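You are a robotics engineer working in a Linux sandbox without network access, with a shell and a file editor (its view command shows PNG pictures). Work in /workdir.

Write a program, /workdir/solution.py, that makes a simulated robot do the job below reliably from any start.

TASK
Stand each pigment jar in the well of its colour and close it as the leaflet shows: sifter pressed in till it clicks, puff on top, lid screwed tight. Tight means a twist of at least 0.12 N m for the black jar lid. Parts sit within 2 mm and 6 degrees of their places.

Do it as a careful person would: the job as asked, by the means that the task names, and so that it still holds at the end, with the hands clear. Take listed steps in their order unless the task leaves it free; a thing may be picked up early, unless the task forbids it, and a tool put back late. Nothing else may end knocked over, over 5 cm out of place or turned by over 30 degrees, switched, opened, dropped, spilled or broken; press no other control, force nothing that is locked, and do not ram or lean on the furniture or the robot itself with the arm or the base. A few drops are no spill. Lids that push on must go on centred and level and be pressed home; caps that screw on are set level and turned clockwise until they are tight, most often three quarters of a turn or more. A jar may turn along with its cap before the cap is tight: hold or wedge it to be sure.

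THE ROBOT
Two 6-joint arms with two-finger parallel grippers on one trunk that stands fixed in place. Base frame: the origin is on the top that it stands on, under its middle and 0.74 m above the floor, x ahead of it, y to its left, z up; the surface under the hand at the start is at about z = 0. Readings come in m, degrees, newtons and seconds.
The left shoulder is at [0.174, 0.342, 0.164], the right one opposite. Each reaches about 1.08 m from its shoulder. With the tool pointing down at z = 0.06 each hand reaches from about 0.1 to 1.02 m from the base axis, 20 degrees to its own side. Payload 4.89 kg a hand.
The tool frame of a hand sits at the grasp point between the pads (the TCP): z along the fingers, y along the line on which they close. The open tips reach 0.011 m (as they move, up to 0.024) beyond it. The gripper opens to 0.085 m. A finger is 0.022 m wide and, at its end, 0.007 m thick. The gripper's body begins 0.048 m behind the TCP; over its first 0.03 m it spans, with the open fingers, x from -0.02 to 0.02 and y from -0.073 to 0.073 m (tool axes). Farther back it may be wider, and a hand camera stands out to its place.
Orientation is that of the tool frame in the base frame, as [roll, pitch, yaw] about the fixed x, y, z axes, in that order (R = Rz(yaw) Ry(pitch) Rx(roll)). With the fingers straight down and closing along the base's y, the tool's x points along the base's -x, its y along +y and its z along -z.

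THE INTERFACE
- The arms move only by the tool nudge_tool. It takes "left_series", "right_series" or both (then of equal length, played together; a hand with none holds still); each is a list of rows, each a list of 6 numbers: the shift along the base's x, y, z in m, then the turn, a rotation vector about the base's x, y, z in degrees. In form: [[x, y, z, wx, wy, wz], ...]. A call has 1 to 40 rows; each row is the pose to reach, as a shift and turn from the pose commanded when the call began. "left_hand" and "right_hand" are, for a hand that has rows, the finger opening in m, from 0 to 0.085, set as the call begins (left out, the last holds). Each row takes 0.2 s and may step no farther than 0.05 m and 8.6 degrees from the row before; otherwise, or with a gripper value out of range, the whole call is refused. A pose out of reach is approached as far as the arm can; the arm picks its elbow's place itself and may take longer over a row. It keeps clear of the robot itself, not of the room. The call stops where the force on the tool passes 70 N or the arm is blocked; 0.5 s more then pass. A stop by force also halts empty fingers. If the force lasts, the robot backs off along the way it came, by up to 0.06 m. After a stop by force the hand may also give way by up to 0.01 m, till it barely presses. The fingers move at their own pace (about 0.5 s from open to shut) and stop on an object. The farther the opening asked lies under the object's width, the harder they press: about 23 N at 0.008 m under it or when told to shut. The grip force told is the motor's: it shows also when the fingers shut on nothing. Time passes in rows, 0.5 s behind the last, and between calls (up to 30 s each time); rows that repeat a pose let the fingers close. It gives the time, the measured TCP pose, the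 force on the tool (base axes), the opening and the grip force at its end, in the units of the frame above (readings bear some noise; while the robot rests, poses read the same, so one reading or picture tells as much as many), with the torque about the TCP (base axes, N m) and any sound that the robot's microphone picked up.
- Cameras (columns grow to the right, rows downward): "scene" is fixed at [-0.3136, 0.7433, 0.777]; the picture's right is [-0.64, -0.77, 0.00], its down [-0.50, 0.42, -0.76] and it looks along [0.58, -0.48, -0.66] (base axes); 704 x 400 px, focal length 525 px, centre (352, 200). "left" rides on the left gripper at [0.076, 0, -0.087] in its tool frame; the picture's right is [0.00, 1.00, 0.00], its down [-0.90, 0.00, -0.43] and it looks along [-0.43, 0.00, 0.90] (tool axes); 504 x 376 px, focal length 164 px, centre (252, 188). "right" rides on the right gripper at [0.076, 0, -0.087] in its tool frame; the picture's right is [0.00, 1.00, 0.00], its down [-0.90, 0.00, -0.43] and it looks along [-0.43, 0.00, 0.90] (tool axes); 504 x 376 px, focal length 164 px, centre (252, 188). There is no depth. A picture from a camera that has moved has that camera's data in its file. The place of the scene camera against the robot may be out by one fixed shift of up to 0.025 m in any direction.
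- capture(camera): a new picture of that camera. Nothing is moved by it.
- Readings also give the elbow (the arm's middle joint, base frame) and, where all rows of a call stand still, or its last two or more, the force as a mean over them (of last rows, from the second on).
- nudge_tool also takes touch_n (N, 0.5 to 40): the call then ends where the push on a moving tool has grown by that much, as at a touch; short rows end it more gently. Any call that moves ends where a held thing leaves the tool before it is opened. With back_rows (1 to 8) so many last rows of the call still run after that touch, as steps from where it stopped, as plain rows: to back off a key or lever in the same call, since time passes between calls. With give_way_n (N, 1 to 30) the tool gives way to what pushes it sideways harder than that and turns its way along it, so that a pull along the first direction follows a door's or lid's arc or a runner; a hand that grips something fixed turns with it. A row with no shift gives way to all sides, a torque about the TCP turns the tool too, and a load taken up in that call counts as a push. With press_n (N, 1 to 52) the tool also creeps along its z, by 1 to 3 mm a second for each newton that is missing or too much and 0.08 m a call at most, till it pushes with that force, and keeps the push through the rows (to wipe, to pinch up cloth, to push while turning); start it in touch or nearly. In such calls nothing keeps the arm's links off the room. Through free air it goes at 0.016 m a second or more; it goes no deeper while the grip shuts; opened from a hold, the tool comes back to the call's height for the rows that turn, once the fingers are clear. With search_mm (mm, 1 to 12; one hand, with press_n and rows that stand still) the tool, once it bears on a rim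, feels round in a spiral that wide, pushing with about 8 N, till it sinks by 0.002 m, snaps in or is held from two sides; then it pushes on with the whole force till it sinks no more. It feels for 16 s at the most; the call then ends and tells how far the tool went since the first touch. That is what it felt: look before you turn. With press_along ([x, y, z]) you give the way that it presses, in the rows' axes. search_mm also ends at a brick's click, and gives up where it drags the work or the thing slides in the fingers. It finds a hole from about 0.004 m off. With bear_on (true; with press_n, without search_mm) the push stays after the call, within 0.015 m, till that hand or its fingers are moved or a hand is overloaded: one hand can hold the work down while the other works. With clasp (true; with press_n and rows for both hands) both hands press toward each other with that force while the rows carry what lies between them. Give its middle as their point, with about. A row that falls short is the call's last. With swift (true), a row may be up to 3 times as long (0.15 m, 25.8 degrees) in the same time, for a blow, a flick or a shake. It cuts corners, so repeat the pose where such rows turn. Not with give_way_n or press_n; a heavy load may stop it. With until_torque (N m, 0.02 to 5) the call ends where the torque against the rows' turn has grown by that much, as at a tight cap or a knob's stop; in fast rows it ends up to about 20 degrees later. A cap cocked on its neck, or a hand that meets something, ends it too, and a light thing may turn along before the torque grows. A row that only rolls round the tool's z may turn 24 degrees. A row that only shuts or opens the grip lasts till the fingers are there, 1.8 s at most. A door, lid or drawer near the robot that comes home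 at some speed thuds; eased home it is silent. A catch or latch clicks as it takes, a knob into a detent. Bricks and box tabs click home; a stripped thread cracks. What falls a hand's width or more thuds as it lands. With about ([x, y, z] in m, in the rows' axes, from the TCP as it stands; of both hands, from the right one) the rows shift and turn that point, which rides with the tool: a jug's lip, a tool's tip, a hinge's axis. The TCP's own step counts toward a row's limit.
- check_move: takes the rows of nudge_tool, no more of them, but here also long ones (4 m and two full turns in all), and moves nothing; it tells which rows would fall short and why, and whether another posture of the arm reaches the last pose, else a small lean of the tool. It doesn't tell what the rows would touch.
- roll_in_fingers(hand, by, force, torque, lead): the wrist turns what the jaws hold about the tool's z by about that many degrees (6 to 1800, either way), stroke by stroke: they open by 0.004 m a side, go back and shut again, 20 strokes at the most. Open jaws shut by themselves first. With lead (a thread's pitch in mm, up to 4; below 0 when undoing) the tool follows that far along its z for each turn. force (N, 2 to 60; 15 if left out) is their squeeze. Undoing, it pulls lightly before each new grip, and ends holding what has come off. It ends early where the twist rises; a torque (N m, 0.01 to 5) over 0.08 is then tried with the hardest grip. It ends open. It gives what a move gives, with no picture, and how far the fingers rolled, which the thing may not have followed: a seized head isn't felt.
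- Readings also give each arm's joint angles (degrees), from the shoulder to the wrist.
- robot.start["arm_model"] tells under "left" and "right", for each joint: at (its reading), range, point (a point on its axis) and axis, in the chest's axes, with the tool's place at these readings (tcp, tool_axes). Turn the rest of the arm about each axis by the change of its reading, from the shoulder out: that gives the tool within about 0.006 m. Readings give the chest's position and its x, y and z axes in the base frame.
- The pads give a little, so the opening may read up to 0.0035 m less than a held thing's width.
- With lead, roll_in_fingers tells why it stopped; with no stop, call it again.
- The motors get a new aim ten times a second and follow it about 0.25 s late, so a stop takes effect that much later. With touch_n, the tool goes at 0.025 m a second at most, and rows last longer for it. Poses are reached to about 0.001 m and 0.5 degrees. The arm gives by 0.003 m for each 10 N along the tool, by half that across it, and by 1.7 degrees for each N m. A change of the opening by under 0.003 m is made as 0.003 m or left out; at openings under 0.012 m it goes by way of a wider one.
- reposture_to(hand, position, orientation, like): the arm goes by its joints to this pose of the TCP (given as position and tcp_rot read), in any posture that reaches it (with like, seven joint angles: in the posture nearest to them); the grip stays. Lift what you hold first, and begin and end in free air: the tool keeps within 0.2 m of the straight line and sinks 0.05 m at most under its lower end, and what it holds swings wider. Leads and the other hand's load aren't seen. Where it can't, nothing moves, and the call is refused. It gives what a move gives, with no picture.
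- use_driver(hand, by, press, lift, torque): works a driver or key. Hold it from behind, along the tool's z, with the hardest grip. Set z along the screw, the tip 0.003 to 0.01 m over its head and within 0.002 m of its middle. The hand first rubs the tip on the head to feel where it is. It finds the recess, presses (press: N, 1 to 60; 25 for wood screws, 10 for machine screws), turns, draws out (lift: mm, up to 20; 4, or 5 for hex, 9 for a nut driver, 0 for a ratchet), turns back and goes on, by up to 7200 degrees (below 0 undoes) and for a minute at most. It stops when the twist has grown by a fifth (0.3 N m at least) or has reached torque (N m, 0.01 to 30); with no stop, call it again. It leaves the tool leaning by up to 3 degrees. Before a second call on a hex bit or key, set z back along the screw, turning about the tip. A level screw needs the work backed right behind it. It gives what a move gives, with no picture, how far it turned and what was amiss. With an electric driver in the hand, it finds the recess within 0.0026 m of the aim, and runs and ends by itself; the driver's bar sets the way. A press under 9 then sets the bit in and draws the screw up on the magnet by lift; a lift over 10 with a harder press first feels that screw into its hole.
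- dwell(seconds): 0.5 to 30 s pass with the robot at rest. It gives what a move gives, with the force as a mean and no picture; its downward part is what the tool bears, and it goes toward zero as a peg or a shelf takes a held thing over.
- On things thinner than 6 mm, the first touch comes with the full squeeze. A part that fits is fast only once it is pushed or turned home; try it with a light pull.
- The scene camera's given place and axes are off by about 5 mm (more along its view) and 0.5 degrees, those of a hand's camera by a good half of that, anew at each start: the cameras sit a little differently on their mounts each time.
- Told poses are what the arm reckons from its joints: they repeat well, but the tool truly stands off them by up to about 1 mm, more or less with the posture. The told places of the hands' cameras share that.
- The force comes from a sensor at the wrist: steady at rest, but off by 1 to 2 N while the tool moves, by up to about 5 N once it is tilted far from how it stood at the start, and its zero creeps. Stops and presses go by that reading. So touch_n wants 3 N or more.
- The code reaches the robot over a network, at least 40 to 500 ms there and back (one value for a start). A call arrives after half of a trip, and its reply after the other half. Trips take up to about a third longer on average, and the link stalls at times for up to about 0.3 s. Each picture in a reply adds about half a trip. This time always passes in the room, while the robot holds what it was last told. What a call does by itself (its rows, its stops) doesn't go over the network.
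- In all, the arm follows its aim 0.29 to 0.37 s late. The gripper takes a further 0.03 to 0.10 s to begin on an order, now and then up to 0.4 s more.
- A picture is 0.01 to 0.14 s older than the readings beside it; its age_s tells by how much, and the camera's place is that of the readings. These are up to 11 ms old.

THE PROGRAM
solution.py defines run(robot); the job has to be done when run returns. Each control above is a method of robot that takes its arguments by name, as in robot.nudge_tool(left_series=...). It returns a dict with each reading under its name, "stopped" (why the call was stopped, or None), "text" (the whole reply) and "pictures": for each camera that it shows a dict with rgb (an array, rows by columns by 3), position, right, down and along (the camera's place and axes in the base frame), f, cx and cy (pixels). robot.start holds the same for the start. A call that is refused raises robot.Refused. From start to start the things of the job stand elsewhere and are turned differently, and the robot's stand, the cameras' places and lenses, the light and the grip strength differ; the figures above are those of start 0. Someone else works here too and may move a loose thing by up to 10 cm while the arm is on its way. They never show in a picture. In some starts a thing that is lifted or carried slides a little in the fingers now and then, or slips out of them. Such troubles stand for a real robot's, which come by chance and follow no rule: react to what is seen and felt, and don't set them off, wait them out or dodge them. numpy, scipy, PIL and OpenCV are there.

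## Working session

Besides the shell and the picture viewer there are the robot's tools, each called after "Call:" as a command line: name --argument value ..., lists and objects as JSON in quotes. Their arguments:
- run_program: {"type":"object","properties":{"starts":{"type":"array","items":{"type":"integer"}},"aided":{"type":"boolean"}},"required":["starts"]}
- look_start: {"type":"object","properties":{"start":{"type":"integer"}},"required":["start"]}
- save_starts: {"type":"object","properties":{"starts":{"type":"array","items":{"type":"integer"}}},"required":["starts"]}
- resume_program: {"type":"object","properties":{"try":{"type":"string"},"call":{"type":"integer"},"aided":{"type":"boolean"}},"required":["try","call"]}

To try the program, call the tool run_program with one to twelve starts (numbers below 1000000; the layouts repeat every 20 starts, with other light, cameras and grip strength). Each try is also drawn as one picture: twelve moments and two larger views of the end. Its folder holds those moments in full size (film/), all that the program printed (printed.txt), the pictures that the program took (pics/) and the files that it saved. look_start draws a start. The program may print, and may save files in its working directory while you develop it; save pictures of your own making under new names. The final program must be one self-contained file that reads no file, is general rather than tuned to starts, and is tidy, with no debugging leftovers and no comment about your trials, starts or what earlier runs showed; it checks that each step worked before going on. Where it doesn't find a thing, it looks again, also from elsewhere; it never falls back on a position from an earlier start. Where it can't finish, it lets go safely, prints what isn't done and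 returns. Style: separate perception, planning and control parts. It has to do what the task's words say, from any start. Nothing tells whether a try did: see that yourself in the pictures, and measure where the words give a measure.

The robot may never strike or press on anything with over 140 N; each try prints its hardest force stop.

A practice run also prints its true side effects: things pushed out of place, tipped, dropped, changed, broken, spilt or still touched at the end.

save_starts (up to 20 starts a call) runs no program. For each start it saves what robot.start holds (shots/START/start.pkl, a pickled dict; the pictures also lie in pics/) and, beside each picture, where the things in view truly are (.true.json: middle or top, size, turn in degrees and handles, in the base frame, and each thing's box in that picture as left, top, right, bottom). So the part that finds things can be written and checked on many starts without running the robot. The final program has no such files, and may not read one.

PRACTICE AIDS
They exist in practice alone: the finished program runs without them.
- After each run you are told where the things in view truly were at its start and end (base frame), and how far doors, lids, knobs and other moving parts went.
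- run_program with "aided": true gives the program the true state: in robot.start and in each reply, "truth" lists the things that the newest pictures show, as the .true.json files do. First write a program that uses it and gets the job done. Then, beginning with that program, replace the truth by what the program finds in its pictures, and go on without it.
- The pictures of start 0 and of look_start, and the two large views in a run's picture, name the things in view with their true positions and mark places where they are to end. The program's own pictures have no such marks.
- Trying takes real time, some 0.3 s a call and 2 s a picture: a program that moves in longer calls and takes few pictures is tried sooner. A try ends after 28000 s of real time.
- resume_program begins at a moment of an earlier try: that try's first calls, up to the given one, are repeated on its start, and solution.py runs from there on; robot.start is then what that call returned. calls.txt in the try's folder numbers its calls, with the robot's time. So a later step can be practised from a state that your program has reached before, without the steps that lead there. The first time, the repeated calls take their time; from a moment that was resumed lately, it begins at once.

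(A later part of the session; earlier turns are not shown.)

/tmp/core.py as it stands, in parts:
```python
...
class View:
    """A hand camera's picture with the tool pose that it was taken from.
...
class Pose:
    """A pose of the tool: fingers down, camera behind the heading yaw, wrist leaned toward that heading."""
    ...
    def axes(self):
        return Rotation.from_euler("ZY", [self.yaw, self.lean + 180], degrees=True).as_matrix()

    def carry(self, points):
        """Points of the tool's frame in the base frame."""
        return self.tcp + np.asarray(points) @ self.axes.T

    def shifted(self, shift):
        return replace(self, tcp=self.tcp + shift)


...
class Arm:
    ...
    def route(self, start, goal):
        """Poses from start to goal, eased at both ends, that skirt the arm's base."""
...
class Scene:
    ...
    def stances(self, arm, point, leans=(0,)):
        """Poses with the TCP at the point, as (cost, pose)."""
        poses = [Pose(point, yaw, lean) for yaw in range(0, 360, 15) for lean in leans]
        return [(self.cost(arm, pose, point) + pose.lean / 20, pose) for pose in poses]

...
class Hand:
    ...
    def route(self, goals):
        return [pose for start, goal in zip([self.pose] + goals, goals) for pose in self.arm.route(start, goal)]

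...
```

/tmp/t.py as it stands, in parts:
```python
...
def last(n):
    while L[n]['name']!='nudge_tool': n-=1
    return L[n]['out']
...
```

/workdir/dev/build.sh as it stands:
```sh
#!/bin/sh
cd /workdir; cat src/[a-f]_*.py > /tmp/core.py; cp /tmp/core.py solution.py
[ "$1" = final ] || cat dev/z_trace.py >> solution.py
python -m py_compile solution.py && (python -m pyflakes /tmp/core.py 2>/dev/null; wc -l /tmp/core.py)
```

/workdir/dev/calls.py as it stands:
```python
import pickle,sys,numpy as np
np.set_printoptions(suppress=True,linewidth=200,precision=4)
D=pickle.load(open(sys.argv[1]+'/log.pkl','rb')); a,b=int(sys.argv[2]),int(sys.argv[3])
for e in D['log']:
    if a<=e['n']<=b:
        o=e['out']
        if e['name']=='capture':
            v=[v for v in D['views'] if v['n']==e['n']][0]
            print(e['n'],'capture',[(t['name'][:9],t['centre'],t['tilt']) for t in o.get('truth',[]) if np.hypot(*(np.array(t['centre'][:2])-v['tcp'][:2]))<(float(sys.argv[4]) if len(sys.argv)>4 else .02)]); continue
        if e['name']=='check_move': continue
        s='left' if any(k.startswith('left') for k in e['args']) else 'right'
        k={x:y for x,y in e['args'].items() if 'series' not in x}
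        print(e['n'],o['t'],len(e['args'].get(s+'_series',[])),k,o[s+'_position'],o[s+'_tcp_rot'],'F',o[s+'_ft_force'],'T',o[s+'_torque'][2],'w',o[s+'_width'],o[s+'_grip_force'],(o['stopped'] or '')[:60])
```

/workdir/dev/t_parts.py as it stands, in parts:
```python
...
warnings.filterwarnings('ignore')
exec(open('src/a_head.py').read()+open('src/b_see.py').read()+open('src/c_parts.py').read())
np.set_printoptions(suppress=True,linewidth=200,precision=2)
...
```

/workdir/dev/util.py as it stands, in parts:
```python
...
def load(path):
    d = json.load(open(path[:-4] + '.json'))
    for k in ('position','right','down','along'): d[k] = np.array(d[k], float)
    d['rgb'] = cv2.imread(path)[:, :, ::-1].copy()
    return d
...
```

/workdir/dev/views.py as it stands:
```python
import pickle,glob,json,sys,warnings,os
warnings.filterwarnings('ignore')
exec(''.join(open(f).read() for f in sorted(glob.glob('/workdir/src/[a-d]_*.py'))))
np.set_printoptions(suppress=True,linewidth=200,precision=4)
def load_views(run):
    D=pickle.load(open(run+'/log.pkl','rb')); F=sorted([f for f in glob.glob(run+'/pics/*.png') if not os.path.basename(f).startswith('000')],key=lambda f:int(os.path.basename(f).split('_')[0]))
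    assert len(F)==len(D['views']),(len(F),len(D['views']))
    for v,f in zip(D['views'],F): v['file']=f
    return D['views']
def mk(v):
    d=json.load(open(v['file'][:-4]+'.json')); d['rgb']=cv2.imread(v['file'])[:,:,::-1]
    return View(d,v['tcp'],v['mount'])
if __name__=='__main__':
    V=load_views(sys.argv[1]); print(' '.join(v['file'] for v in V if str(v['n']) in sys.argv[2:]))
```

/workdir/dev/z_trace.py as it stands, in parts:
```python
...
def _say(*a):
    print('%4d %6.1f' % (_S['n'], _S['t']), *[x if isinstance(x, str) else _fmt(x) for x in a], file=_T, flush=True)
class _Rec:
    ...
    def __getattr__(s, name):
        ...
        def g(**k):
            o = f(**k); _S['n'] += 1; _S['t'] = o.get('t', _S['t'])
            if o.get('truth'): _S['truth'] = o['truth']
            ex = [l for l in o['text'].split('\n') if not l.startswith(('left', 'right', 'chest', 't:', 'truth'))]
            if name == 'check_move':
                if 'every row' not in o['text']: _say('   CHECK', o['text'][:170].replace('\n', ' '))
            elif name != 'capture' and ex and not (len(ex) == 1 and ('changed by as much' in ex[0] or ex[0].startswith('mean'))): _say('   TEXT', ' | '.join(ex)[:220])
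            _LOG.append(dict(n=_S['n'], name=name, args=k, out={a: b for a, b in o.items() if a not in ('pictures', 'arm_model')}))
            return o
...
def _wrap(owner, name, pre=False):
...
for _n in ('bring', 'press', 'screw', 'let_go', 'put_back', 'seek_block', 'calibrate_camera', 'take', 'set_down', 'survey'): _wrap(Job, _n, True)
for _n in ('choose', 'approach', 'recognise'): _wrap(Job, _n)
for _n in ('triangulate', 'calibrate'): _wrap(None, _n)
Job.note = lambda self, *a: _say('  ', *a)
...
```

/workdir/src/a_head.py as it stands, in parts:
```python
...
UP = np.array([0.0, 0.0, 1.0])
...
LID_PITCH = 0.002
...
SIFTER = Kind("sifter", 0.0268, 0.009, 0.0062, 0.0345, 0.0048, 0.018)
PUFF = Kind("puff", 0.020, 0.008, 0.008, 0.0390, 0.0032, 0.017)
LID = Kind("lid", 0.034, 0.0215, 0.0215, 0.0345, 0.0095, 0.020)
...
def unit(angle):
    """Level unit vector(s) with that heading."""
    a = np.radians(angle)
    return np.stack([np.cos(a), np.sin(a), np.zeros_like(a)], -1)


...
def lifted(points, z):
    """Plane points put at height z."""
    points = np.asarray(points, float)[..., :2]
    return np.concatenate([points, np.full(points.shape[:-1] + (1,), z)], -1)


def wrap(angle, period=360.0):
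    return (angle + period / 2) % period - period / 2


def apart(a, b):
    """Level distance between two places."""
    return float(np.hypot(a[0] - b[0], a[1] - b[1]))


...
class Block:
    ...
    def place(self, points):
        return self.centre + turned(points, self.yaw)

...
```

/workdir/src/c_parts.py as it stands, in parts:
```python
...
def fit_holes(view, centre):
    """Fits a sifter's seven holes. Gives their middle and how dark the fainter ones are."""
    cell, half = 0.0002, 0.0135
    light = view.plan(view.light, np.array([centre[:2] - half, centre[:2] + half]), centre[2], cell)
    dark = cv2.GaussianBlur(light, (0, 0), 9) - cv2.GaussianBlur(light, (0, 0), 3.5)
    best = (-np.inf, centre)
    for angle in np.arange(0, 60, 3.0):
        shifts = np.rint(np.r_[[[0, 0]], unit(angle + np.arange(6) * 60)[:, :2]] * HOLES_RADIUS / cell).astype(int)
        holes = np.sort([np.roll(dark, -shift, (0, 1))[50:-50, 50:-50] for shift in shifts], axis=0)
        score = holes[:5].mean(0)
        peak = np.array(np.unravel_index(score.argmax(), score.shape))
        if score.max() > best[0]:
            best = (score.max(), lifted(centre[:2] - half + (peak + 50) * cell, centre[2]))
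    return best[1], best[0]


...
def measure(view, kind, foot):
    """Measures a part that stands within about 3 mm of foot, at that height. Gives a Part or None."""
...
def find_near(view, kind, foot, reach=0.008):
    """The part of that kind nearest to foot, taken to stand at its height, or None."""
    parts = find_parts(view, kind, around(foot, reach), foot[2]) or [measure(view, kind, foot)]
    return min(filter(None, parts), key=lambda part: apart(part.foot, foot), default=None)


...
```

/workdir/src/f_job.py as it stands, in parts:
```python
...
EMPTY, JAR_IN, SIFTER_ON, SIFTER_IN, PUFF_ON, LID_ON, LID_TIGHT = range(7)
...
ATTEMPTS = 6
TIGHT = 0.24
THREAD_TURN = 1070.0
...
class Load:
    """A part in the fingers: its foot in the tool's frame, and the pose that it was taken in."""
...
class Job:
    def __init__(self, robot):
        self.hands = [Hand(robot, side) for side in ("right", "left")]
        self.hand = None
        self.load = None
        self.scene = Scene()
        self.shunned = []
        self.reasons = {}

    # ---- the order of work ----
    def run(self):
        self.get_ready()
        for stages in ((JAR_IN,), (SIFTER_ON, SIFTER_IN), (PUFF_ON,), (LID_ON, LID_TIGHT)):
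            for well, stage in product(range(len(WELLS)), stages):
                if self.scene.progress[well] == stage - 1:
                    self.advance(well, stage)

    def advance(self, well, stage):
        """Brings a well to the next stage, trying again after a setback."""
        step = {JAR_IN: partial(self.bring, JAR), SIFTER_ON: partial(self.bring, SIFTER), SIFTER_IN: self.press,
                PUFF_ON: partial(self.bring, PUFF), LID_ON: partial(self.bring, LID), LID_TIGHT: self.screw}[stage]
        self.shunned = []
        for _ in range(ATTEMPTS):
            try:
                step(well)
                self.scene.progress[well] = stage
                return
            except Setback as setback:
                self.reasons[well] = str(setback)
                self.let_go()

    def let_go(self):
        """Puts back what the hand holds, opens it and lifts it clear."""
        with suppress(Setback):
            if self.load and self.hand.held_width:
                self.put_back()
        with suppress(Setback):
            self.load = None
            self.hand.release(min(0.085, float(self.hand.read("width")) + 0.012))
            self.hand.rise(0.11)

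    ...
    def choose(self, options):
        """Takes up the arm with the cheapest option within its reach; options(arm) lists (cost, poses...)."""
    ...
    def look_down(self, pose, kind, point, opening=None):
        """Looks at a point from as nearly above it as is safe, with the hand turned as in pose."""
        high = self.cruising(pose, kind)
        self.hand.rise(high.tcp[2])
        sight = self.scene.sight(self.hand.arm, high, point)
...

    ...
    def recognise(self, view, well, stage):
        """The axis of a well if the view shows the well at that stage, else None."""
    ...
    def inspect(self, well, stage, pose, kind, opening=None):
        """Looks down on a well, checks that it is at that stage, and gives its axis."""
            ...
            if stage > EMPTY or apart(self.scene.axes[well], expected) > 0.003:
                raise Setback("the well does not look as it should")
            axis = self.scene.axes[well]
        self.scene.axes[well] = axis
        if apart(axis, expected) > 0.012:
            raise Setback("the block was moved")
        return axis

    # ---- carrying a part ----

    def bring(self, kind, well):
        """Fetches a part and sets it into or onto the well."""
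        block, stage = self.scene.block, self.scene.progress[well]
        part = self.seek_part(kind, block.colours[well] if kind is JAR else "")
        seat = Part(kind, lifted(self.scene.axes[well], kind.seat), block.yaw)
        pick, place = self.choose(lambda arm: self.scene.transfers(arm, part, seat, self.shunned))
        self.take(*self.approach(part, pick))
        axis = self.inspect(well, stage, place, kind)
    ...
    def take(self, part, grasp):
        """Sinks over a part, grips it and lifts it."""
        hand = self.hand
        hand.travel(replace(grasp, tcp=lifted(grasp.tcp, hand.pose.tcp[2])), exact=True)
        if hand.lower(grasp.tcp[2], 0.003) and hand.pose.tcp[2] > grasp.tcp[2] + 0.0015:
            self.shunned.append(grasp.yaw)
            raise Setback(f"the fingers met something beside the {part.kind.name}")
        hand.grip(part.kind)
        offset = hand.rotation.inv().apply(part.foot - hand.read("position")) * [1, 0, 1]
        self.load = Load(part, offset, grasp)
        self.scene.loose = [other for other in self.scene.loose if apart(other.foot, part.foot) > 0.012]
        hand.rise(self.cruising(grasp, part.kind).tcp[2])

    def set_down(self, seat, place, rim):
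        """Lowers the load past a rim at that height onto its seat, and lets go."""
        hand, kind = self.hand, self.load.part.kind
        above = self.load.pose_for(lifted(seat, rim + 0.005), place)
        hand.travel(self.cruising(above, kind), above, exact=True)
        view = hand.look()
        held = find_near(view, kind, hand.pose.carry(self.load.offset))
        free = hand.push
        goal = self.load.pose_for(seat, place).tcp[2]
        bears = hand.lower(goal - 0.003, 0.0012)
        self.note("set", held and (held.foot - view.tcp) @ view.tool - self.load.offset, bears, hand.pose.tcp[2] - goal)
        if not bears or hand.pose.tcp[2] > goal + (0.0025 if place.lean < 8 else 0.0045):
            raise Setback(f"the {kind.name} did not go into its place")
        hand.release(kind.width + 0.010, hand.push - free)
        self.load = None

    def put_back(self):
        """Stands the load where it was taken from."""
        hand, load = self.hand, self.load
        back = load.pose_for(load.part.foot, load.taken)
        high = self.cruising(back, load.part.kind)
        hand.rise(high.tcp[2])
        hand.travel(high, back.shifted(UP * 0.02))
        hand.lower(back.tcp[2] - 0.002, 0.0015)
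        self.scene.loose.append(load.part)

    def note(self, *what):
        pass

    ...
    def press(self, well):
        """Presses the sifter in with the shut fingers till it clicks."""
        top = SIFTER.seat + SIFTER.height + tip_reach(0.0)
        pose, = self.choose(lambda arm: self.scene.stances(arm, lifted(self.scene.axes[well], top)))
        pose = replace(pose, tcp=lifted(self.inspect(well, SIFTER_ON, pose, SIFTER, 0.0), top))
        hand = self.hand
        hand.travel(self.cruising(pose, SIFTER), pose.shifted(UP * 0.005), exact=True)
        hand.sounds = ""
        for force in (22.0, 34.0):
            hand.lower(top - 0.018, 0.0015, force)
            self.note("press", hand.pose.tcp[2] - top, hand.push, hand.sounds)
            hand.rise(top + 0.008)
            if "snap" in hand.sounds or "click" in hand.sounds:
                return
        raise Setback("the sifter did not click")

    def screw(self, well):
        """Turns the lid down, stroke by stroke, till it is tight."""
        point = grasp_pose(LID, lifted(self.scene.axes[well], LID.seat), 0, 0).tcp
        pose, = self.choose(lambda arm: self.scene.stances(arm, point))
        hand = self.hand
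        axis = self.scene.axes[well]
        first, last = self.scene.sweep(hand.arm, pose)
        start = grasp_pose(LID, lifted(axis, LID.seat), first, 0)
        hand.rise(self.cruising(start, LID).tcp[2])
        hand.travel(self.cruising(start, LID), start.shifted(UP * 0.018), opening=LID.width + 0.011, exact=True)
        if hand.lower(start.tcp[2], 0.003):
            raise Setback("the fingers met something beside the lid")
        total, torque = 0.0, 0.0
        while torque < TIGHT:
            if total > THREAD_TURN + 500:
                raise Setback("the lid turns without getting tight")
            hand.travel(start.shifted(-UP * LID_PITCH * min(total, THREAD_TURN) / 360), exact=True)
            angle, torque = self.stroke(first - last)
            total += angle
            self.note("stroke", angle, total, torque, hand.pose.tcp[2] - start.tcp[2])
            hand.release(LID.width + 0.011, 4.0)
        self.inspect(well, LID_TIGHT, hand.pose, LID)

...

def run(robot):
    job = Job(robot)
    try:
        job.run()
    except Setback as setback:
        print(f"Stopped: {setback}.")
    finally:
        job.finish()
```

View /tmp/m.png

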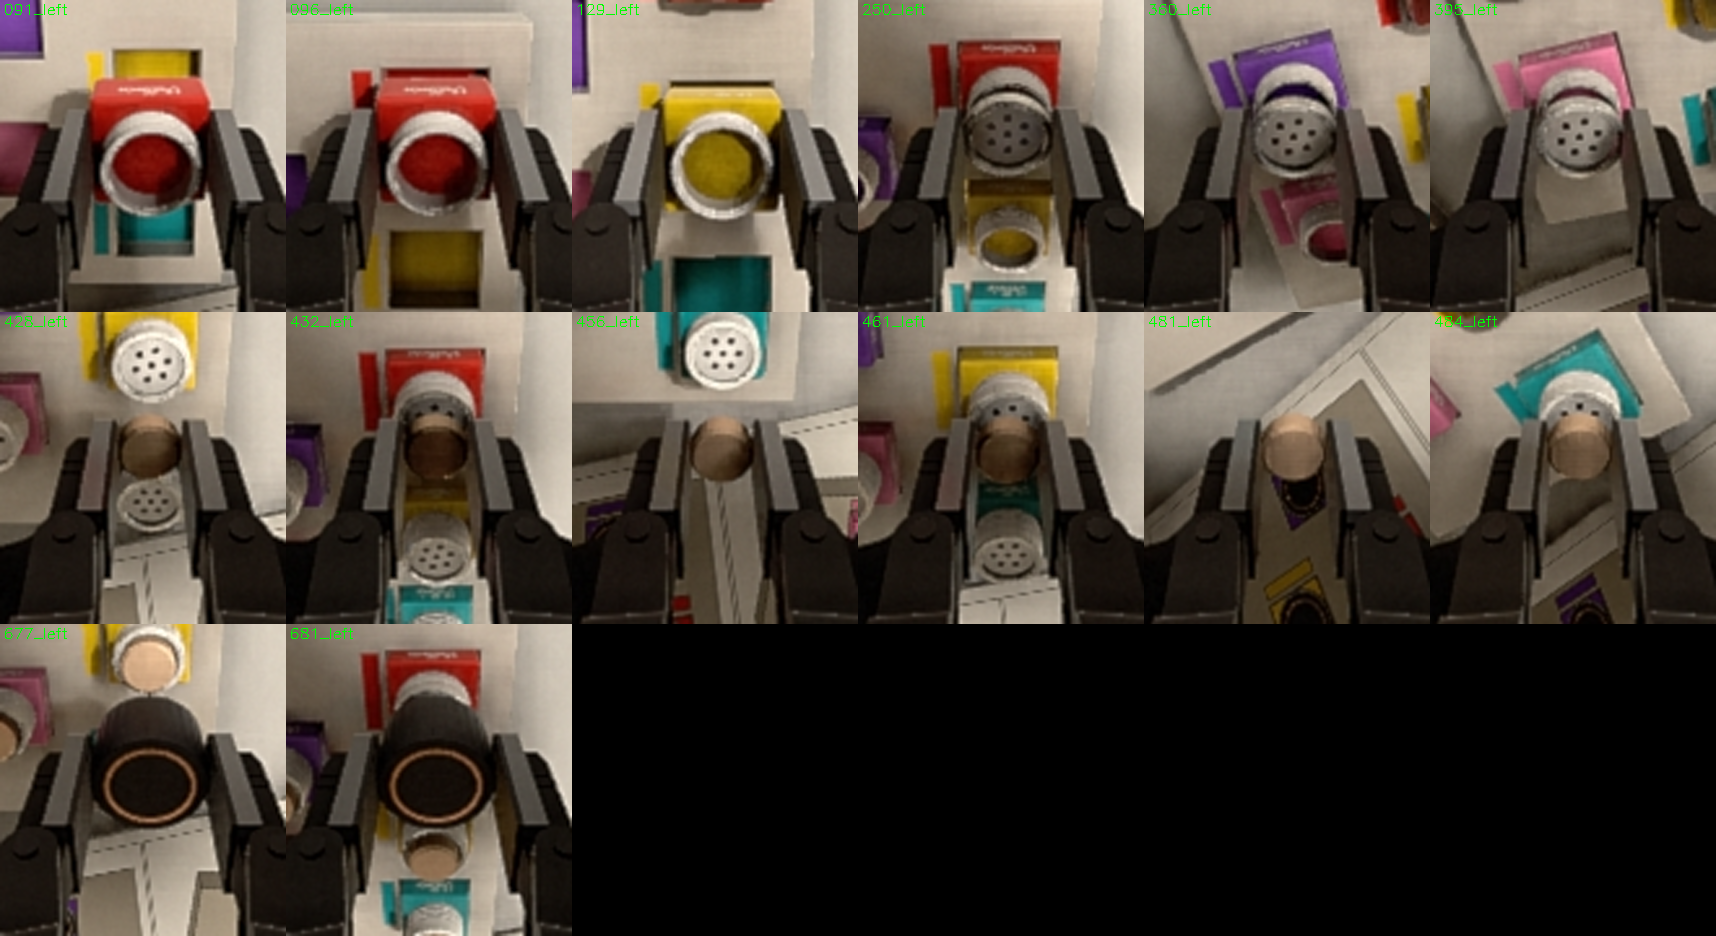

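```bash
cd /workdir
cat > src/e_hand.py <<'EOF'
# ======================================================================================
# Control
# ======================================================================================

MOST_ROWS = 40
STILL = np.zeros((3, 6))
ASTRAY = np.array([0.001, 0.001, 0.001, 0.8, 0.8, 0.8])   # more than the arm's usual scatter


class Setback(Exception):
    """A step did not work out; it may be tried again."""


class Hand:
    """Moves one arm and its fingers, and checks that they did as told.

    Rows count from the pose last commanded, which the readings scatter around; it is kept as aim.
    """

    def __init__(self, robot, side):
        self.robot = robot
        base = np.add(robot.start["chest position"], robot.start["arm_model"][side]["point"][0])
        self.arm = Arm(side, base[:2])
        self.reading = robot.start
        self.aim = (self.read("position"), self.rotation)
        self.aim_samples = np.ones(6)
        self.mount = np.zeros(6)
        self.hold_force = 0.0
        self.sounds = ""

    def read(self, name):
        return np.array(self.reading[f"{self.arm.side}_{name}"])

    @property
    def rotation(self):
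        return Rotation.from_euler("xyz", self.read("tcp_rot"), degrees=True)

    @property
    def pose(self):
        _, across, along = self.rotation.as_matrix().T
        yaw = np.degrees(np.arctan2(across[1], across[0])) - 90
        return Pose(self.read("position"), yaw, np.degrees(np.arctan2(-along @ unit(yaw), -along[2])))

    @property
    def height(self):
        return self.read("position")[2]

    def look(self):
        picture = self.robot.capture(camera=self.arm.side)["pictures"][self.arm.side]
        return View(picture, self.read("position"), self.mount)

    def rows_to(self, poses):
        turns = Rotation.from_matrix([pose.axes for pose in poses]) * self.aim[1].inv()
        return np.c_[[pose.tcp - self.aim[0] for pose in poses], turns.as_rotvec(degrees=True)]

    def shift_aim(self, row):
        self.aim = (self.aim[0] + row[:3], Rotation.from_rotvec(row[3:], degrees=True) * self.aim[1])

    def nudge(self, rows, opening=None, **options):
        """Plays the rows. Tells whether the call was stopped."""
        options[f"{self.arm.side}_series"] = np.round(rows, 6).tolist()
        if opening is not None:
            options[f"{self.arm.side}_hand"] = opening
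        try:
            self.reading = self.robot.nudge_tool(**options)
        except self.robot.Refused as refusal:
            raise Setback(f"a move was refused: {refusal}") from refusal
        self.sounds += " ".join(line for line in self.reading["text"].splitlines() if line.startswith("heard"))

        self.shift_aim(np.asarray(rows)[-1])
        off = np.r_[self.read("position") - self.aim[0], (self.rotation * self.aim[1].inv()).as_rotvec(degrees=True)]
        self.aim_samples = np.where(np.abs(off) > ASTRAY, 1, np.minimum(self.aim_samples + 1, 8))
        self.shift_aim(off / self.aim_samples)

        if self.read("grip_force") < 0.3 * self.hold_force:
            self.hold_force = 0.0
            raise Setback("the part slipped out of the fingers")
        return bool(self.reading["stopped"])

    def legs(self, goals):
        return [self.arm.route(start, goal) for start, goal in zip([self.pose, *goals], goals)]

    def reaches(self, goals):
        """Whether the arm can pass through these poses."""
        legs = self.legs(goals)
        stride = sum(map(len, legs)) // (MOST_ROWS - len(legs)) + 1
        rows = self.rows_to([pose for leg in legs for pose in leg[::-stride][::-1]])
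        try:
            return "every row is in reach" in self.robot.check_move(**{f"{self.arm.side}_series": rows.tolist()})["text"]
        except self.robot.Refused:
            return False

    def miss(self, goal):
        turn = Rotation.from_matrix(goal.axes) * self.rotation.inv()
        return np.linalg.norm(goal.tcp - self.read("position")) + 0.03 * turn.magnitude()

    def travel(self, *goals, opening=None):
        """Moves through free air by way of these poses and comes to rest at the last."""
        poses = [pose for leg in self.legs(goals) for pose in leg] + [goals[-1]] * 2
        for first in range(0, len(poses), MOST_ROWS):
            stage = poses[first:first + MOST_ROWS]
            if self.nudge(self.rows_to(stage), opening) or self.miss(stage[-1]) > 0.012:
                raise Setback(f"the {self.arm.side} arm did not get where it was sent")
        if self.miss(goals[-1]) > 0.0014:
            self.nudge(self.rows_to([goals[-1]] * 2))

    def rise(self, height):
        """Lifts the tool straight up to that height, gently at first."""
        way = height - self.aim[0][2]
        if way > 0.002:
            lifts = np.unique(np.minimum(way, np.cumsum(np.minimum(0.003 * 1.6 ** np.arange(24), 0.025))))
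            self.nudge(np.outer(lifts, [0, 0, 1, 0, 0, 0]))

    def lower(self, height, step, force=3.5, slack=0.0015):
        """Sinks straight down to that height or till it touches. Tells whether it touched.

        A touch more than slack above the height is tried again, for it may have been a mere jolt.
        """
        for _ in range(3):
            start, way = self.height, height - self.aim[0][2]
            count = int(np.clip(np.ceil(-way / step), 1, MOST_ROWS - 1))
            shares = np.r_[np.arange(1, count + 1) / count, 1]
            if not self.nudge(np.outer(shares * way, [0, 0, 1, 0, 0, 0]), touch_n=force):
                return False
            if self.height < height + slack or start - self.height < 0.0006:
                break
        return True

    def grip(self, kind):
        """Closes the fingers on a part of that kind."""
        self.nudge(np.zeros((4, 6)), kind.squeeze)
        if not -0.0026 < self.read("width") - kind.width < 0.0015 or self.read("grip_force") < 1:
            raise Setback(f"the fingers did not close on the {kind.name}")
        self.hold_force = float(self.read("grip_force"))

    def release(self, opening, lift=0.0):
        self.hold_force = 0.0
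        self.nudge(STILL + [0, 0, lift, 0, 0, 0], opening)

    def twist(self, angle, step, **options):
        """Turns the tool clockwise about the vertical. Gives the angle turned and whether it was stopped."""
        before = self.pose.yaw
        count = int(np.ceil(abs(angle) / step))
        turns = -angle * np.r_[np.arange(1, count + 1) / count, 1]
        stopped = self.nudge(np.outer(turns, [0, 0, 0, 0, 0, 1]), **options)
        return angle / 2 + wrap(before - self.pose.yaw - angle / 2), stopped


EOF
python - <<'EOF'
s=open('src/a_head.py').read()
s=s.replace("0.0390, 0.0032, 0.017)","0.0390, 0.0036, 0.016)")
open('src/a_head.py','w').write(s)
s=open('src/c_parts.py').read()
s=s.replace("cell, half = 0.0002, 0.0135","cell, half = 0.0002, 0.0165")
open('src/c_parts.py','w').write(s)
s=open('src/f_job.py').read()
s=s.replace(", exact=True","").replace("self.hand.held_width","self.hand.hold_force").replace("hand.pose.tcp[2]","hand.height")
s=s.replace('''            try:
                step(well)
                self.scene.progress[well] = stage
                return
            except Setback as setback:
''','''            try:
                if not (self.unaccounted and self.has_reached(well, stage)):
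                    step(well)
                self.scene.progress[well] = stage
                return
            except Setback as setback:
''').replace('''        self.shunned = []
        for _ in range(ATTEMPTS)''','''        self.shunned, self.unaccounted = [], False
        for _ in range(ATTEMPTS)''').replace('''        self.shunned = []
        self.reasons''','''        self.shunned = []
        self.unaccounted = False
        self.reasons''')
s=s.replace('''    # ---- carrying a part ----
''','''    def has_reached(self, well, stage):
        """Whether the part that left the hand has come to lie in its place."""
        self.unaccounted = False
        point = lifted(self.scene.axes[well], 0.08)
        pose, = self.choose(lambda arm: self.scene.stances(arm, point, (0, 10, 20)))
        axis = self.recognise(self.look_down(pose, LID, point, 0.06), well, stage)
        return axis is not None and apart(axis, point) < 0.0025

    # ---- carrying a part ----
''')
s=s.replace('''        self.load = Load(part, offset, grasp)
''','''        self.load, self.unaccounted = Load(part, offset, grasp), True
''').replace('''        self.scene.loose.append(load.part)
''','''        self.scene.loose.append(load.part)
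        self.unaccounted = False
''')
s=s.replace('''        held = find_near(view, kind, hand.pose.carry(self.load.offset))
        free = hand.push
''','''        held = measure(view, kind, hand.pose.carry(self.load.offset))
''').replace("bears = hand.lower(goal - 0.003, 0.0012)","bears = hand.lower(goal - 0.004, 0.0012, slack=0.0052 + place.lean * 0.00005)").replace("hand.release(kind.width + 0.010, hand.push - free)","hand.release(kind.width + 0.010)")
s=s.replace('''hand.lower(top - 0.018, 0.0015, force)
            self.note("press", hand.height - top, hand.push, hand.sounds)''','''hand.lower(top - 0.018, 0.0015, force, slack=0.02)
            self.note("press", hand.height - top, hand.sounds)''')
a=s.index("        total, torque = 0.0, 0.0"); b=s.index("def run(robot)")
s=s[:a]+'''        total = 0.0
        while True:
            angle, torque = self.stroke(first - last, 16.0 if total + first - last < THREAD_TURN - 150 else 8.0)
            total += angle
            self.note("stroke", angle, total, torque, hand.height - start.tcp[2])
            hand.release(LID.width + 0.011, lift=0.0012)
            if torque >= TIGHT:
                break
            if total > THREAD_TURN + 500:
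                raise Setback("the lid turns without getting tight")
            hand.twist(-angle, 20.0)
            hand.travel(start.shifted(-UP * LID_PITCH * min(total, THREAD_TURN) / 360))
        self.inspect(well, LID_TIGHT, hand.pose, LID)

    def stroke(self, span, step):
        """Grips the lid and turns it by span at most. Gives the angle and the twist reached."""
        hand = self.hand
        zero = hand.read("torque")[2]
        hand.grip(LID)
        angle, stopped = hand.twist(span, step, press_n=4.0, until_torque=0.07)
        torque = hand.read("torque")[2] - zero
        while (stopped or torque > 0.08) and torque < TIGHT and angle < span + 10:
            angle += hand.twist(float(np.interp(torque, [0.13, 0.2], [5.0, 1.2])), 2.5)[0]
            torque = hand.read("torque")[2] - zero
            self.note("   tighten", angle, torque)
        return angle, torque


'''+s[b:]
open('src/f_job.py','w').write(s)
s=open('dev/z_trace.py').read()
s=s.replace("'approach', 'recognise'","'approach', 'recognise', 'has_reached'").replace("for _n in ('triangulate', 'calibrate'): _wrap(None, _n)","""_cal = calibrate
def calibrate(s):
    r = _cal(s); _say('   calibrate', len(s), r[0][:3] * 1000, r[0][3:], r[1] * 1000); return r""")
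s=s.replace("('changed by as much' in ex[0] or","('changed by as much' in ex[0] or 'torque grew' in ex[0] or")
open('dev/z_trace.py','w').write(s)
EOF
dev/build.sh
```

```text
1192 /tmp/core.py
```

Call:
run_program --starts '[1,2,3,4,6,7,10,14]' --aided true

```text
start 1: the program ran to its end; ended at 1490 s after 794 calls; force stops 0; side effects: none; picture: runs/014_start1/film.png
truly, at the start (base frame, m): jar block middle [0.243, 0.193, 0.01], turned -176.0 degrees; red pigment jar middle [0.307, 0.511, 0.018], turned -86.0 degrees; sponge puff middle [0.389, -0.031, 0.012], turned -87.0 degrees; yellow pigment jar middle [0.243, 0.544, 0.018], turned -86.0 degrees; sponge puff middle [0.393, -0.106, 0.012], turned -87.0 degrees; teal pigment jar middle [0.312, 0.436, 0.018], turned -86.0 degrees; sponge puff middle [0.397, -0.181, 0.012], turned -87.0 degrees; purple pigment jar middle [0.253, 0.395, 0.018], turned -86.0 degrees; sponge puff middle [0.453, -0.065, 0.012], turned -87.0 degrees; pink pigment jar middle [0.248, 0.469, 0.018], turned -86.0 degrees; sponge puff middle [0.457, -0.14, 0.012], turned -87.0 degrees; white sifter middle [0.373, 0.552, 0.009], turned -86.0 degrees; black jar lid middle [0.259, -0.038, 0.015], turned -87.0 degrees; white sifter middle [0.378, 0.477, 0.009], turned -86.0 degrees; black jar lid middle [0.263, -0.113, 0.015], turned -87.0 degrees; white sifter middle [0.382, 0.403, 0.009], turned -86.0 degrees
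truly, at the end (base frame, m): jar block middle [0.243, 0.192, 0.01], turned -177.0 degrees; red pigment jar middle [0.307, 0.165, 0.024], turned -178.0 degrees; yellow pigment jar middle [0.245, 0.161, 0.024], turned -88.0 degrees; teal pigment jar middle [0.183, 0.157, 0.024], turned -88.0 degrees; purple pigment jar middle [0.272, 0.225, 0.024], turned -88.0 degrees; pink pigment jar middle [0.21, 0.221, 0.024], turned -88.0 degrees; black jar lid middle [0.307, 0.165, 0.039], turned -74.0 degrees; black jar lid middle [0.183, 0.157, 0.039], turned -74.0 degrees; black jar lid middle [0.21, 0.221, 0.039], turned -36.0 degrees; black jar lid middle [0.245, 0.161, 0.039], turned -67.0 degrees; black jar lid middle [0.272, 0.225, 0.039], turned -44.0 degrees; folded peach t-shirt middle [0.355, 1.048, 0.031], turned -89.0 degrees; folded peach t-shirt middle [0.358, 1.052, 0.01], turned -91.0 degrees; right pigment jar tray middle [0.355, -0.108, 0.007], turned -87.0 degrees
All five jars stand in their wells, closed tight.
calls 794 pics 139 robot s 1490 cpu 41 setbacks 2

start 2: the program ran to its end; ended at 1374 s after 721 calls; force stops 0; side effects: none; picture: runs/014_start2/film.png
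truly, at the start (base frame, m): jar block middle [0.333, 0.134, 0.01], turned -153.0 degrees; red pigment jar middle [0.334, 0.449, 0.018], turned -89.0 degrees; sponge puff middle [0.383, -0.093, 0.012], turned -92.0 degrees; yellow pigment jar middle [0.271, 0.485, 0.018], turned -89.0 degrees; sponge puff middle [0.381, -0.168, 0.012], turned -92.0 degrees; teal pigment jar middle [0.336, 0.374, 0.018], turned -89.0 degrees; sponge puff middle [0.379, -0.243, 0.012], turned -92.0 degrees; purple pigment jar middle [0.275, 0.335, 0.018], turned -89.0 degrees; sponge puff middle [0.444, -0.132, 0.012], turned -92.0 degrees; pink pigment jar middle [0.273, 0.41, 0.018], turned -89.0 degrees; sponge puff middle [0.442, -0.207, 0.012], turned -92.0 degrees; white sifter middle [0.401, 0.488, 0.009], turned -89.0 degrees; black jar lid middle [0.254, -0.089, 0.015], turned -92.0 degrees; white sifter middle [0.403, 0.413, 0.009], turned -89.0 degrees; black jar lid middle [0.251, -0.164, 0.015], turned -92.0 degrees; white sifter middle [0.404, 0.338, 0.009], turned -89.0 degrees
truly, at the end (base frame, m): jar block middle [0.334, 0.134, 0.01], turned -153.0 degrees; red pigment jar middle [0.403, 0.135, 0.024], turned -155.0 degrees; yellow pigment jar middle [0.348, 0.107, 0.024], turned -155.0 degrees; teal pigment jar middle [0.293, 0.078, 0.024], turned -155.0 degrees; purple pigment jar middle [0.347, 0.176, 0.024], turned -155.0 degrees; pink pigment jar middle [0.292, 0.148, 0.024], turned -155.0 degrees; black jar lid middle [0.403, 0.135, 0.039], turned -65.0 degrees; black jar lid middle [0.293, 0.078, 0.039], turned -64.0 degrees; black jar lid middle [0.292, 0.148, 0.039], turned -64.0 degrees; black jar lid middle [0.348, 0.107, 0.039], turned -79.0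 degrees; black jar lid middle [0.347, 0.176, 0.039], turned -49.0 degrees; right pigment jar tray middle [0.343, -0.167, 0.007], turned -92.0 degrees
All five jars stand in their wells, closed tight.
calls 721 pics 132 robot s 1374 cpu 45 setbacks 1

start 3: the program ran to its end; ended at 1367 s after 827 calls; force stops 0; side effects: none; picture: runs/014_start3/film.png
truly, at the start (base frame, m): jar block middle [0.261, 0.148, 0.01], turned -9.0 degrees; red pigment jar middle [0.32, 0.507, 0.018], turned -98.0 degrees; sponge puff middle [0.398, -0.023, 0.012], turned -88.0 degrees; yellow pigment jar middle [0.263, 0.553, 0.018], turned -98.0 degrees; sponge puff middle [0.401, -0.097, 0.012], turned -88.0 degrees; teal pigment jar middle [0.31, 0.433, 0.018], turned -98.0 degrees; sponge puff middle [0.405, -0.172, 0.012], turned -88.0 degrees; purple pigment jar middle [0.243, 0.404, 0.018], turned -98.0 degrees; sponge puff middle [0.462, -0.057, 0.012], turned -88.0 degrees; pink pigment jar middle [0.253, 0.478, 0.018], turned -98.0 degrees; sponge puff middle [0.465, -0.132, 0.012], turned -88.0 degrees; white sifter middle [0.392, 0.536, 0.009], turned -98.0 degrees; black jar lid middle [0.268, -0.028, 0.015], turned -88.0 degrees; white sifter middle [0.382, 0.461, 0.009], turned -98.0 degrees; black jar lid middle [0.271, -0.103, 0.015], turned -88.0 degrees; white sifter middle [0.372, 0.387, 0.009], turned -98.0 degrees
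truly, at the end (base frame, m): jar block middle [0.262, 0.148, 0.01], turned -9.0 degrees; red pigment jar middle [0.205, 0.188, 0.024], turned 169.0 degrees; yellow pigment jar middle [0.267, 0.178, 0.024], turned 169.0 degrees; teal pigment jar middle [0.328, 0.168, 0.024], turned -101.0 degrees; purple pigment jar middle [0.226, 0.122, 0.024], turned -101.0 degrees; pink pigment jar middle [0.287, 0.112, 0.024], turned -101.0 degrees; black jar lid middle [0.205, 0.188, 0.039], turned -72.0 degrees; black jar lid middle [0.328, 0.168, 0.039], turned -44.0 degrees; black jar lid middle [0.287, 0.112, 0.039], turned -60.0 degrees; black jar lid middle [0.267, 0.178, 0.039], turned -75.0 degrees; black jar lid middle [0.226, 0.122, 0.039], turned -86.0 degrees; right pigment jar tray middle [0.363, -0.099, 0.007], turned -88.0 degrees
All five jars stand in their wells, closed tight.
calls 827 pics 133 robot s 1367 cpu 39 setbacks 3

start 4: the program ran to its end; ended at 1257 s after 775 calls; force stops 0; side effects: none; picture: runs/014_start4/film.png
truly, at the start (base frame, m): jar block middle [0.395, 0.172, 0.01], turned 147.0 degrees; red pigment jar middle [0.314, 0.497, 0.018], turned -93.0 degrees; sponge puff middle [0.395, -0.025, 0.012], turned -90.0 degrees; yellow pigment jar middle [0.254, 0.537, 0.018], turned -93.0 degrees; sponge puff middle [0.395, -0.1, 0.012], turned -90.0 degrees; teal pigment jar middle [0.311, 0.422, 0.018], turned -93.0 degrees; sponge puff middle [0.395, -0.175, 0.012], turned -90.0 degrees; purple pigment jar middle [0.247, 0.388, 0.018], turned -93.0 degrees; sponge puff middle [0.457, -0.062, 0.012], turned -90.0 degrees; pink pigment jar middle [0.25, 0.463, 0.018], turned -93.0 degrees; sponge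 puff middle [0.457, -0.137, 0.012], turned -90.0 degrees; white sifter middle [0.384, 0.531, 0.009], turned -93.0 degrees; black jar lid middle [0.265, -0.025, 0.015], turned -90.0 degrees; white sifter middle [0.38, 0.457, 0.009], turned -93.0 degrees; black jar lid middle [0.265, -0.1, 0.015], turned -90.0 degrees; white sifter middle [0.377, 0.382, 0.009], turned -93.0 degrees
truly, at the end (base frame, m): jar block middle [0.395, 0.172, 0.01], turned 147.0 degrees; red pigment jar middle [0.431, 0.112, 0.024], turned 145.0 degrees; yellow pigment jar middle [0.378, 0.146, 0.024], turned 145.0 degrees; teal pigment jar middle [0.326, 0.179, 0.024], turned -125.0 degrees; purple pigment jar middle [0.438, 0.181, 0.024], turned -125.0 degrees; pink pigment jar middle [0.386, 0.215, 0.024], turned -124.0 degrees; black jar lid middle [0.431, 0.112, 0.039], turned -77.0 degrees; black jar lid middle [0.326, 0.179, 0.039], turned -47.0 degrees; black jar lid middle [0.386, 0.215, 0.039], turned -47.0 degrees; black jar lid middle [0.378, 0.146, 0.039], turned -62.0 degrees; black jar lid middle [0.438, 0.181, 0.039], turned -62.0 degrees; right pigment jar tray middle [0.357, -0.1, 0.007], turned -90.0 degrees
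All five jars stand in their wells, closed tight.
calls 775 pics 147 robot s 1257 cpu 42 setbacks 3

start 6: the program ran to its end; ended at 1180 s after 726 calls; force stops 0; side effects: none; picture: runs/014_start6/film.png
truly, at the start (base frame, m): jar block middle [0.316, 0.152, 0.01], turned 89.0 degrees; red pigment jar middle [0.307, 0.457, 0.018], turned -86.0 degrees; sponge puff middle [0.398, -0.081, 0.012], turned -89.0 degrees; yellow pigment jar middle [0.242, 0.49, 0.018], turned -86.0 degrees; sponge puff middle [0.399, -0.156, 0.012], turned -89.0 degrees; teal pigment jar middle [0.312, 0.382, 0.018], turned -86.0 degrees; sponge puff middle [0.4, -0.231, 0.012], turned -89.0 degrees; purple pigment jar middle [0.253, 0.34, 0.018], turned -86.0 degrees; sponge puff middle [0.46, -0.118, 0.012], turned -89.0 degrees; pink pigment jar middle [0.248, 0.415, 0.018], turned -86.0 degrees; sponge puff middle [0.461, -0.193, 0.012], turned -89.0 degrees; white sifter middle [0.372, 0.499, 0.009], turned -86.0 degrees; black jar lid middle [0.268, -0.083, 0.015], turned -89.0 degrees; white sifter middle [0.377, 0.424, 0.009], turned -86.0 degrees; black jar lid middle [0.269, -0.158, 0.015], turned -89.0 degrees; white sifter middle [0.383, 0.35, 0.009], turned -86.0 degrees
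truly, at the end (base frame, m): jar block middle [0.316, 0.152, 0.01], turned 89.0 degrees; red pigment jar middle [0.284, 0.09, 0.024], turned -93.0 degrees; yellow pigment jar middle [0.285, 0.152, 0.024], turned -93.0 degrees; teal pigment jar middle [0.286, 0.214, 0.024], turned -93.0 degrees; purple pigment jar middle [0.347, 0.12, 0.024], turned -93.0 degrees; pink pigment jar middle [0.348, 0.182, 0.024], turned -93.0 degrees; black jar lid middle [0.284, 0.09, 0.039], turned -58.0 degrees; black jar lid middle [0.286, 0.214, 0.039], turned -46.0 degrees; black jar lid middle [0.348, 0.182, 0.039], turned -46.0 degrees; black jar lid middle [0.285, 0.152, 0.039], turned -71.0 degrees; black jar lid middle [0.347, 0.12, 0.039], turned -62.0 degrees; folded peach t-shirt middle [0.355, 0.998, 0.031], turned -89.0 degrees; right pigment jar tray middle [0.361, -0.157, 0.007], turned -89.0 degrees; folded peach t-shirt middle [0.358, 1.002, 0.01], turned -91.0 degrees
All five jars stand in their wells, closed tight.
calls 726 pics 134 robot s 1180 cpu 39 setbacks 1

start 7: the program ran to its end; ended at 2009 s after 904 calls; force stops 0; side effects: none; picture: runs/014_start7/film.png
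truly, at the start (base frame, m): jar block middle [0.265, 0.177, 0.01], turned 106.0 degrees; red pigment jar middle [0.319, 0.498, 0.018], turned -89.0 degrees; sponge puff middle [0.374, -0.036, 0.012], turned -87.0 degrees; yellow pigment jar middle [0.257, 0.534, 0.018], turned -89.0 degrees; sponge puff middle [0.377, -0.111, 0.012], turned -87.0 degrees; teal pigment jar middle [0.321, 0.423, 0.018], turned -89.0 degrees; sponge puff middle [0.381, -0.186, 0.012], turned -87.0 degrees; purple pigment jar middle [0.26, 0.384, 0.018], turned -89.0 degrees; sponge puff middle [0.437, -0.07, 0.012], turned -87.0 degrees; pink pigment jar middle [0.258, 0.459, 0.018], turned -89.0 degrees; sponge puff middle [0.441, -0.145, 0.012], turned -87.0 degrees; white sifter middle [0.387, 0.537, 0.009], turned -89.0 degrees; black jar lid middle [0.244, -0.042, 0.015], turned -87.0 degrees; white sifter middle [0.388, 0.462, 0.009], turned -89.0 degrees; black jar lid middle [0.248, -0.117, 0.015], turned -87.0 degrees; white sifter middle [0.39, 0.387, 0.009], turned -89.0 degrees
truly, at the end (base frame, m): jar block middle [0.265, 0.177, 0.01], turned 106.0 degrees; red pigment jar middle [0.252, 0.109, 0.024], turned 104.0 degrees; sponge puff middle [0.235, 0.169, 0.043], turned -62.0 degrees; yellow pigment jar middle [0.235, 0.168, 0.024], turned 104.0 degrees; sponge puff middle [0.218, 0.227, 0.043], turned -60.0 degrees; teal pigment jar middle [0.218, 0.228, 0.024], turned -76.0 degrees; sponge puff middle [0.381, -0.186, 0.012], turned -87.0 degrees; purple pigment jar middle [0.303, 0.155, 0.024], turned -76.0 degrees; sponge puff middle [0.252, 0.108, 0.043], turned -43.0 degrees; pink pigment jar middle [0.286, 0.215, 0.024], turned -74.0 degrees; sponge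 puff middle [0.304, 0.155, 0.043], turned -43.0 degrees; white sifter middle [0.218, 0.228, 0.038], turned -151.0 degrees; black jar lid middle [0.252, 0.109, 0.039], turned -75.0 degrees; white sifter middle [0.303, 0.155, 0.038], turned -150.0 degrees; black jar lid middle [0.218, 0.228, 0.039], turned -59.0 degrees; white sifter middle [0.252, 0.109, 0.038], turned -166.0 degrees
Not done: pink jar, no sifter (no loose sifter was found).
calls 904 pics 200 robot s 2009 cpu 255 setbacks 7

start 10: the program ran to its end; ended at 1212 s after 706 calls; force stops 0; side effects: none; picture: runs/014_start10/film.png
truly, at the start (base frame, m): jar block middle [0.221, 0.161, 0.01], turned 7.0 degrees; red pigment jar middle [0.331, 0.5, 0.018], turned -87.0 degrees; sponge puff middle [0.375, -0.024, 0.012], turned -84.0 degrees; yellow pigment jar middle [0.267, 0.534, 0.018], turned -87.0 degrees; sponge puff middle [0.383, -0.099, 0.012], turned -84.0 degrees; teal pigment jar middle [0.335, 0.425, 0.018], turned -87.0 degrees; sponge puff middle [0.391, -0.173, 0.012], turned -84.0 degrees; purple pigment jar middle [0.275, 0.385, 0.018], turned -87.0 degrees; sponge puff middle [0.441, -0.055, 0.012], turned -84.0 degrees; pink pigment jar middle [0.271, 0.46, 0.018], turned -87.0 degrees; sponge puff middle [0.449, -0.129, 0.012], turned -84.0 degrees; white sifter middle [0.397, 0.541, 0.009], turned -87.0 degrees; black jar lid middle [0.246, -0.038, 0.015], turned -84.0 degrees; white sifter middle [0.401, 0.466, 0.009], turned -87.0 degrees; black jar lid middle [0.254, -0.113, 0.015], turned -84.0 degrees; white sifter middle [0.405, 0.391, 0.009], turned -87.0 degrees
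truly, at the end (base frame, m): jar block middle [0.222, 0.162, 0.01], turned 7.0 degrees; red pigment jar middle [0.157, 0.185, 0.024], turned -85.0 degrees; yellow pigment jar middle [0.218, 0.192, 0.024], turned -85.0 degrees; teal pigment jar middle [0.28, 0.2, 0.024], turned -85.0 degrees; purple pigment jar middle [0.195, 0.127, 0.024], turned -175.0 degrees; pink pigment jar middle [0.256, 0.135, 0.024], turned -85.0 degrees; black jar lid middle [0.157, 0.185, 0.039], turned -71.0 degrees; black jar lid middle [0.28, 0.2, 0.039], turned -41.0 degrees; black jar lid middle [0.256, 0.135, 0.039], turned -55.0 degrees; black jar lid middle [0.218, 0.192, 0.039], turned -71.0 degrees; black jar lid middle [0.195, 0.127, 0.039], turned -70.0 degrees; right pigment jar tray middle [0.345, -0.103, 0.007], turned -84.0 degrees
All five jars stand in their wells, closed tight.
calls 706 pics 130 robot s 1212 cpu 40 setbacks 0

start 14: the program ran to its end; ended at 1391 s after 770 calls; force stops 0; side effects: none; picture: runs/014_start14/film.png
truly, at the start (base frame, m): jar block middle [0.208, 0.072, 0.01], turned 104.0 degrees; red pigment jar middle [0.262, 0.393, 0.018], turned -91.0 degrees; sponge puff middle [0.35, -0.138, 0.012], turned -93.0 degrees; yellow pigment jar middle [0.2, 0.432, 0.018], turned -91.0 degrees; sponge puff middle [0.346, -0.213, 0.012], turned -93.0 degrees; teal pigment jar middle [0.26, 0.318, 0.018], turned -91.0 degrees; sponge puff middle [0.342, -0.288, 0.012], turned -93.0 degrees; purple pigment jar middle [0.198, 0.282, 0.018], turned -91.0 degrees; sponge puff middle [0.41, -0.179, 0.012], turned -93.0 degrees; pink pigment jar middle [0.199, 0.357, 0.018], turned -91.0 degrees; sponge puff middle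 [0.406, -0.253, 0.012], turned -93.0 degrees; white sifter middle [0.33, 0.43, 0.009], turned -91.0 degrees; black jar lid middle [0.22, -0.131, 0.015], turned -93.0 degrees; white sifter middle [0.329, 0.355, 0.009], turned -91.0 degrees; black jar lid middle [0.216, -0.206, 0.015], turned -93.0 degrees; white sifter middle [0.328, 0.28, 0.009], turned -91.0 degrees
truly, at the end (base frame, m): jar block middle [0.208, 0.072, 0.01], turned 104.0 degrees; red pigment jar middle [0.193, 0.005, 0.024], turned -168.0 degrees; sponge puff middle [0.192, 0.005, 0.043], turned -113.0 degrees; yellow pigment jar middle [0.178, 0.065, 0.024], turned -168.0 degrees; sponge puff middle [0.178, 0.065, 0.043], turned -82.0 degrees; teal pigment jar middle [0.163, 0.125, 0.024], turned -168.0 degrees; sponge puff middle [0.231, 0.109, 0.043], turned -38.0 degrees; purple pigment jar middle [0.246, 0.049, 0.024], turned -168.0 degrees; sponge puff middle [0.163, 0.125, 0.043], turned -51.0 degrees; pink pigment jar middle [0.231, 0.11, 0.024], turned -168.0 degrees; white sifter middle [0.246, 0.049, 0.038], turned -168.0 degrees; black jar lid middle [0.193, 0.005, 0.039], turned -65.0 degrees; white sifter middle [0.231, 0.11, 0.038], turned -153.0 degrees; black jar lid middle [0.246, 0.049, 0.039], turned -65.0 degrees; white sifter middle [0.193, 0.005, 0.038], turned -153.0 degrees; black jar lid middle [0.231, 0.11, 0.039], turned -80.0 degrees
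All five jars stand in their wells, closed tight.
calls 770 pics 142 robot s 1391 cpu 44 setbacks 6
```

```bash
cd /workdir
for d in runs/014_start*; do echo "== $d"; grep "SETBACK\|TEXT\|has_reached\|Traceback" $d/trace.txt | grep -v "heard: snap" | cut -c1-210 | head -12; done
```

```text
== runs/014_start1
  76  139.8 !! SETBACK in bring the well does not look as it should
 191  340.6 !! SETBACK in set_down the jar did not go into its place
== runs/014_start10
== runs/014_start14
 232  378.4 !! SETBACK in approach the sifter was moved
 238  385.5 !! SETBACK in approach the sifter was moved
 382  610.0 !! SETBACK in take the fingers did not close on the puff
 394  626.8    TEXT stopped in row 3 (left hand): the held thing left the tool; the commanded pose is now the measured one
 394  626.8 !! SETBACK in take the part slipped out of the fingers
 400  635.0    has_reached 2 4 -> False
 409  649.9 !! SETBACK in take the fingers did not close on the puff
 420  666.7 !! SETBACK in take the fingers met something beside the puff
== runs/014_start2
 211  376.9 !! SETBACK in take the fingers did not close on the sifter
== runs/014_start3
 384  587.6 !! SETBACK in take the fingers did not close on the puff
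 435  657.4 !! SETBACK in approach the lid was moved
 441  663.7 !! SETBACK in approach the lid was moved
== runs/014_start4
  65  104.4 !! SETBACK in approach the jar was moved
  71  110.2 !! SETBACK in approach the jar was moved
 197  293.1 !! SETBACK in seek_block the block was not found
== runs/014_start6
 497  725.7 !! SETBACK in set_down the lid did not go into its place
== runs/014_start7
  76  154.6 !! SETBACK in bring the well does not look as it should
 352  684.4 !! SETBACK in bring no loose sifter was found
 400  812.7 !! SETBACK in bring no loose sifter was found
 448  942.0 !! SETBACK in bring no loose sifter was found
 496 1074.2 !! SETBACK in bring no loose sifter was found
 544 1199.7 !! SETBACK in bring no loose sifter was found
 592 1325.3 !! SETBACK in bring no loose sifter was found
```

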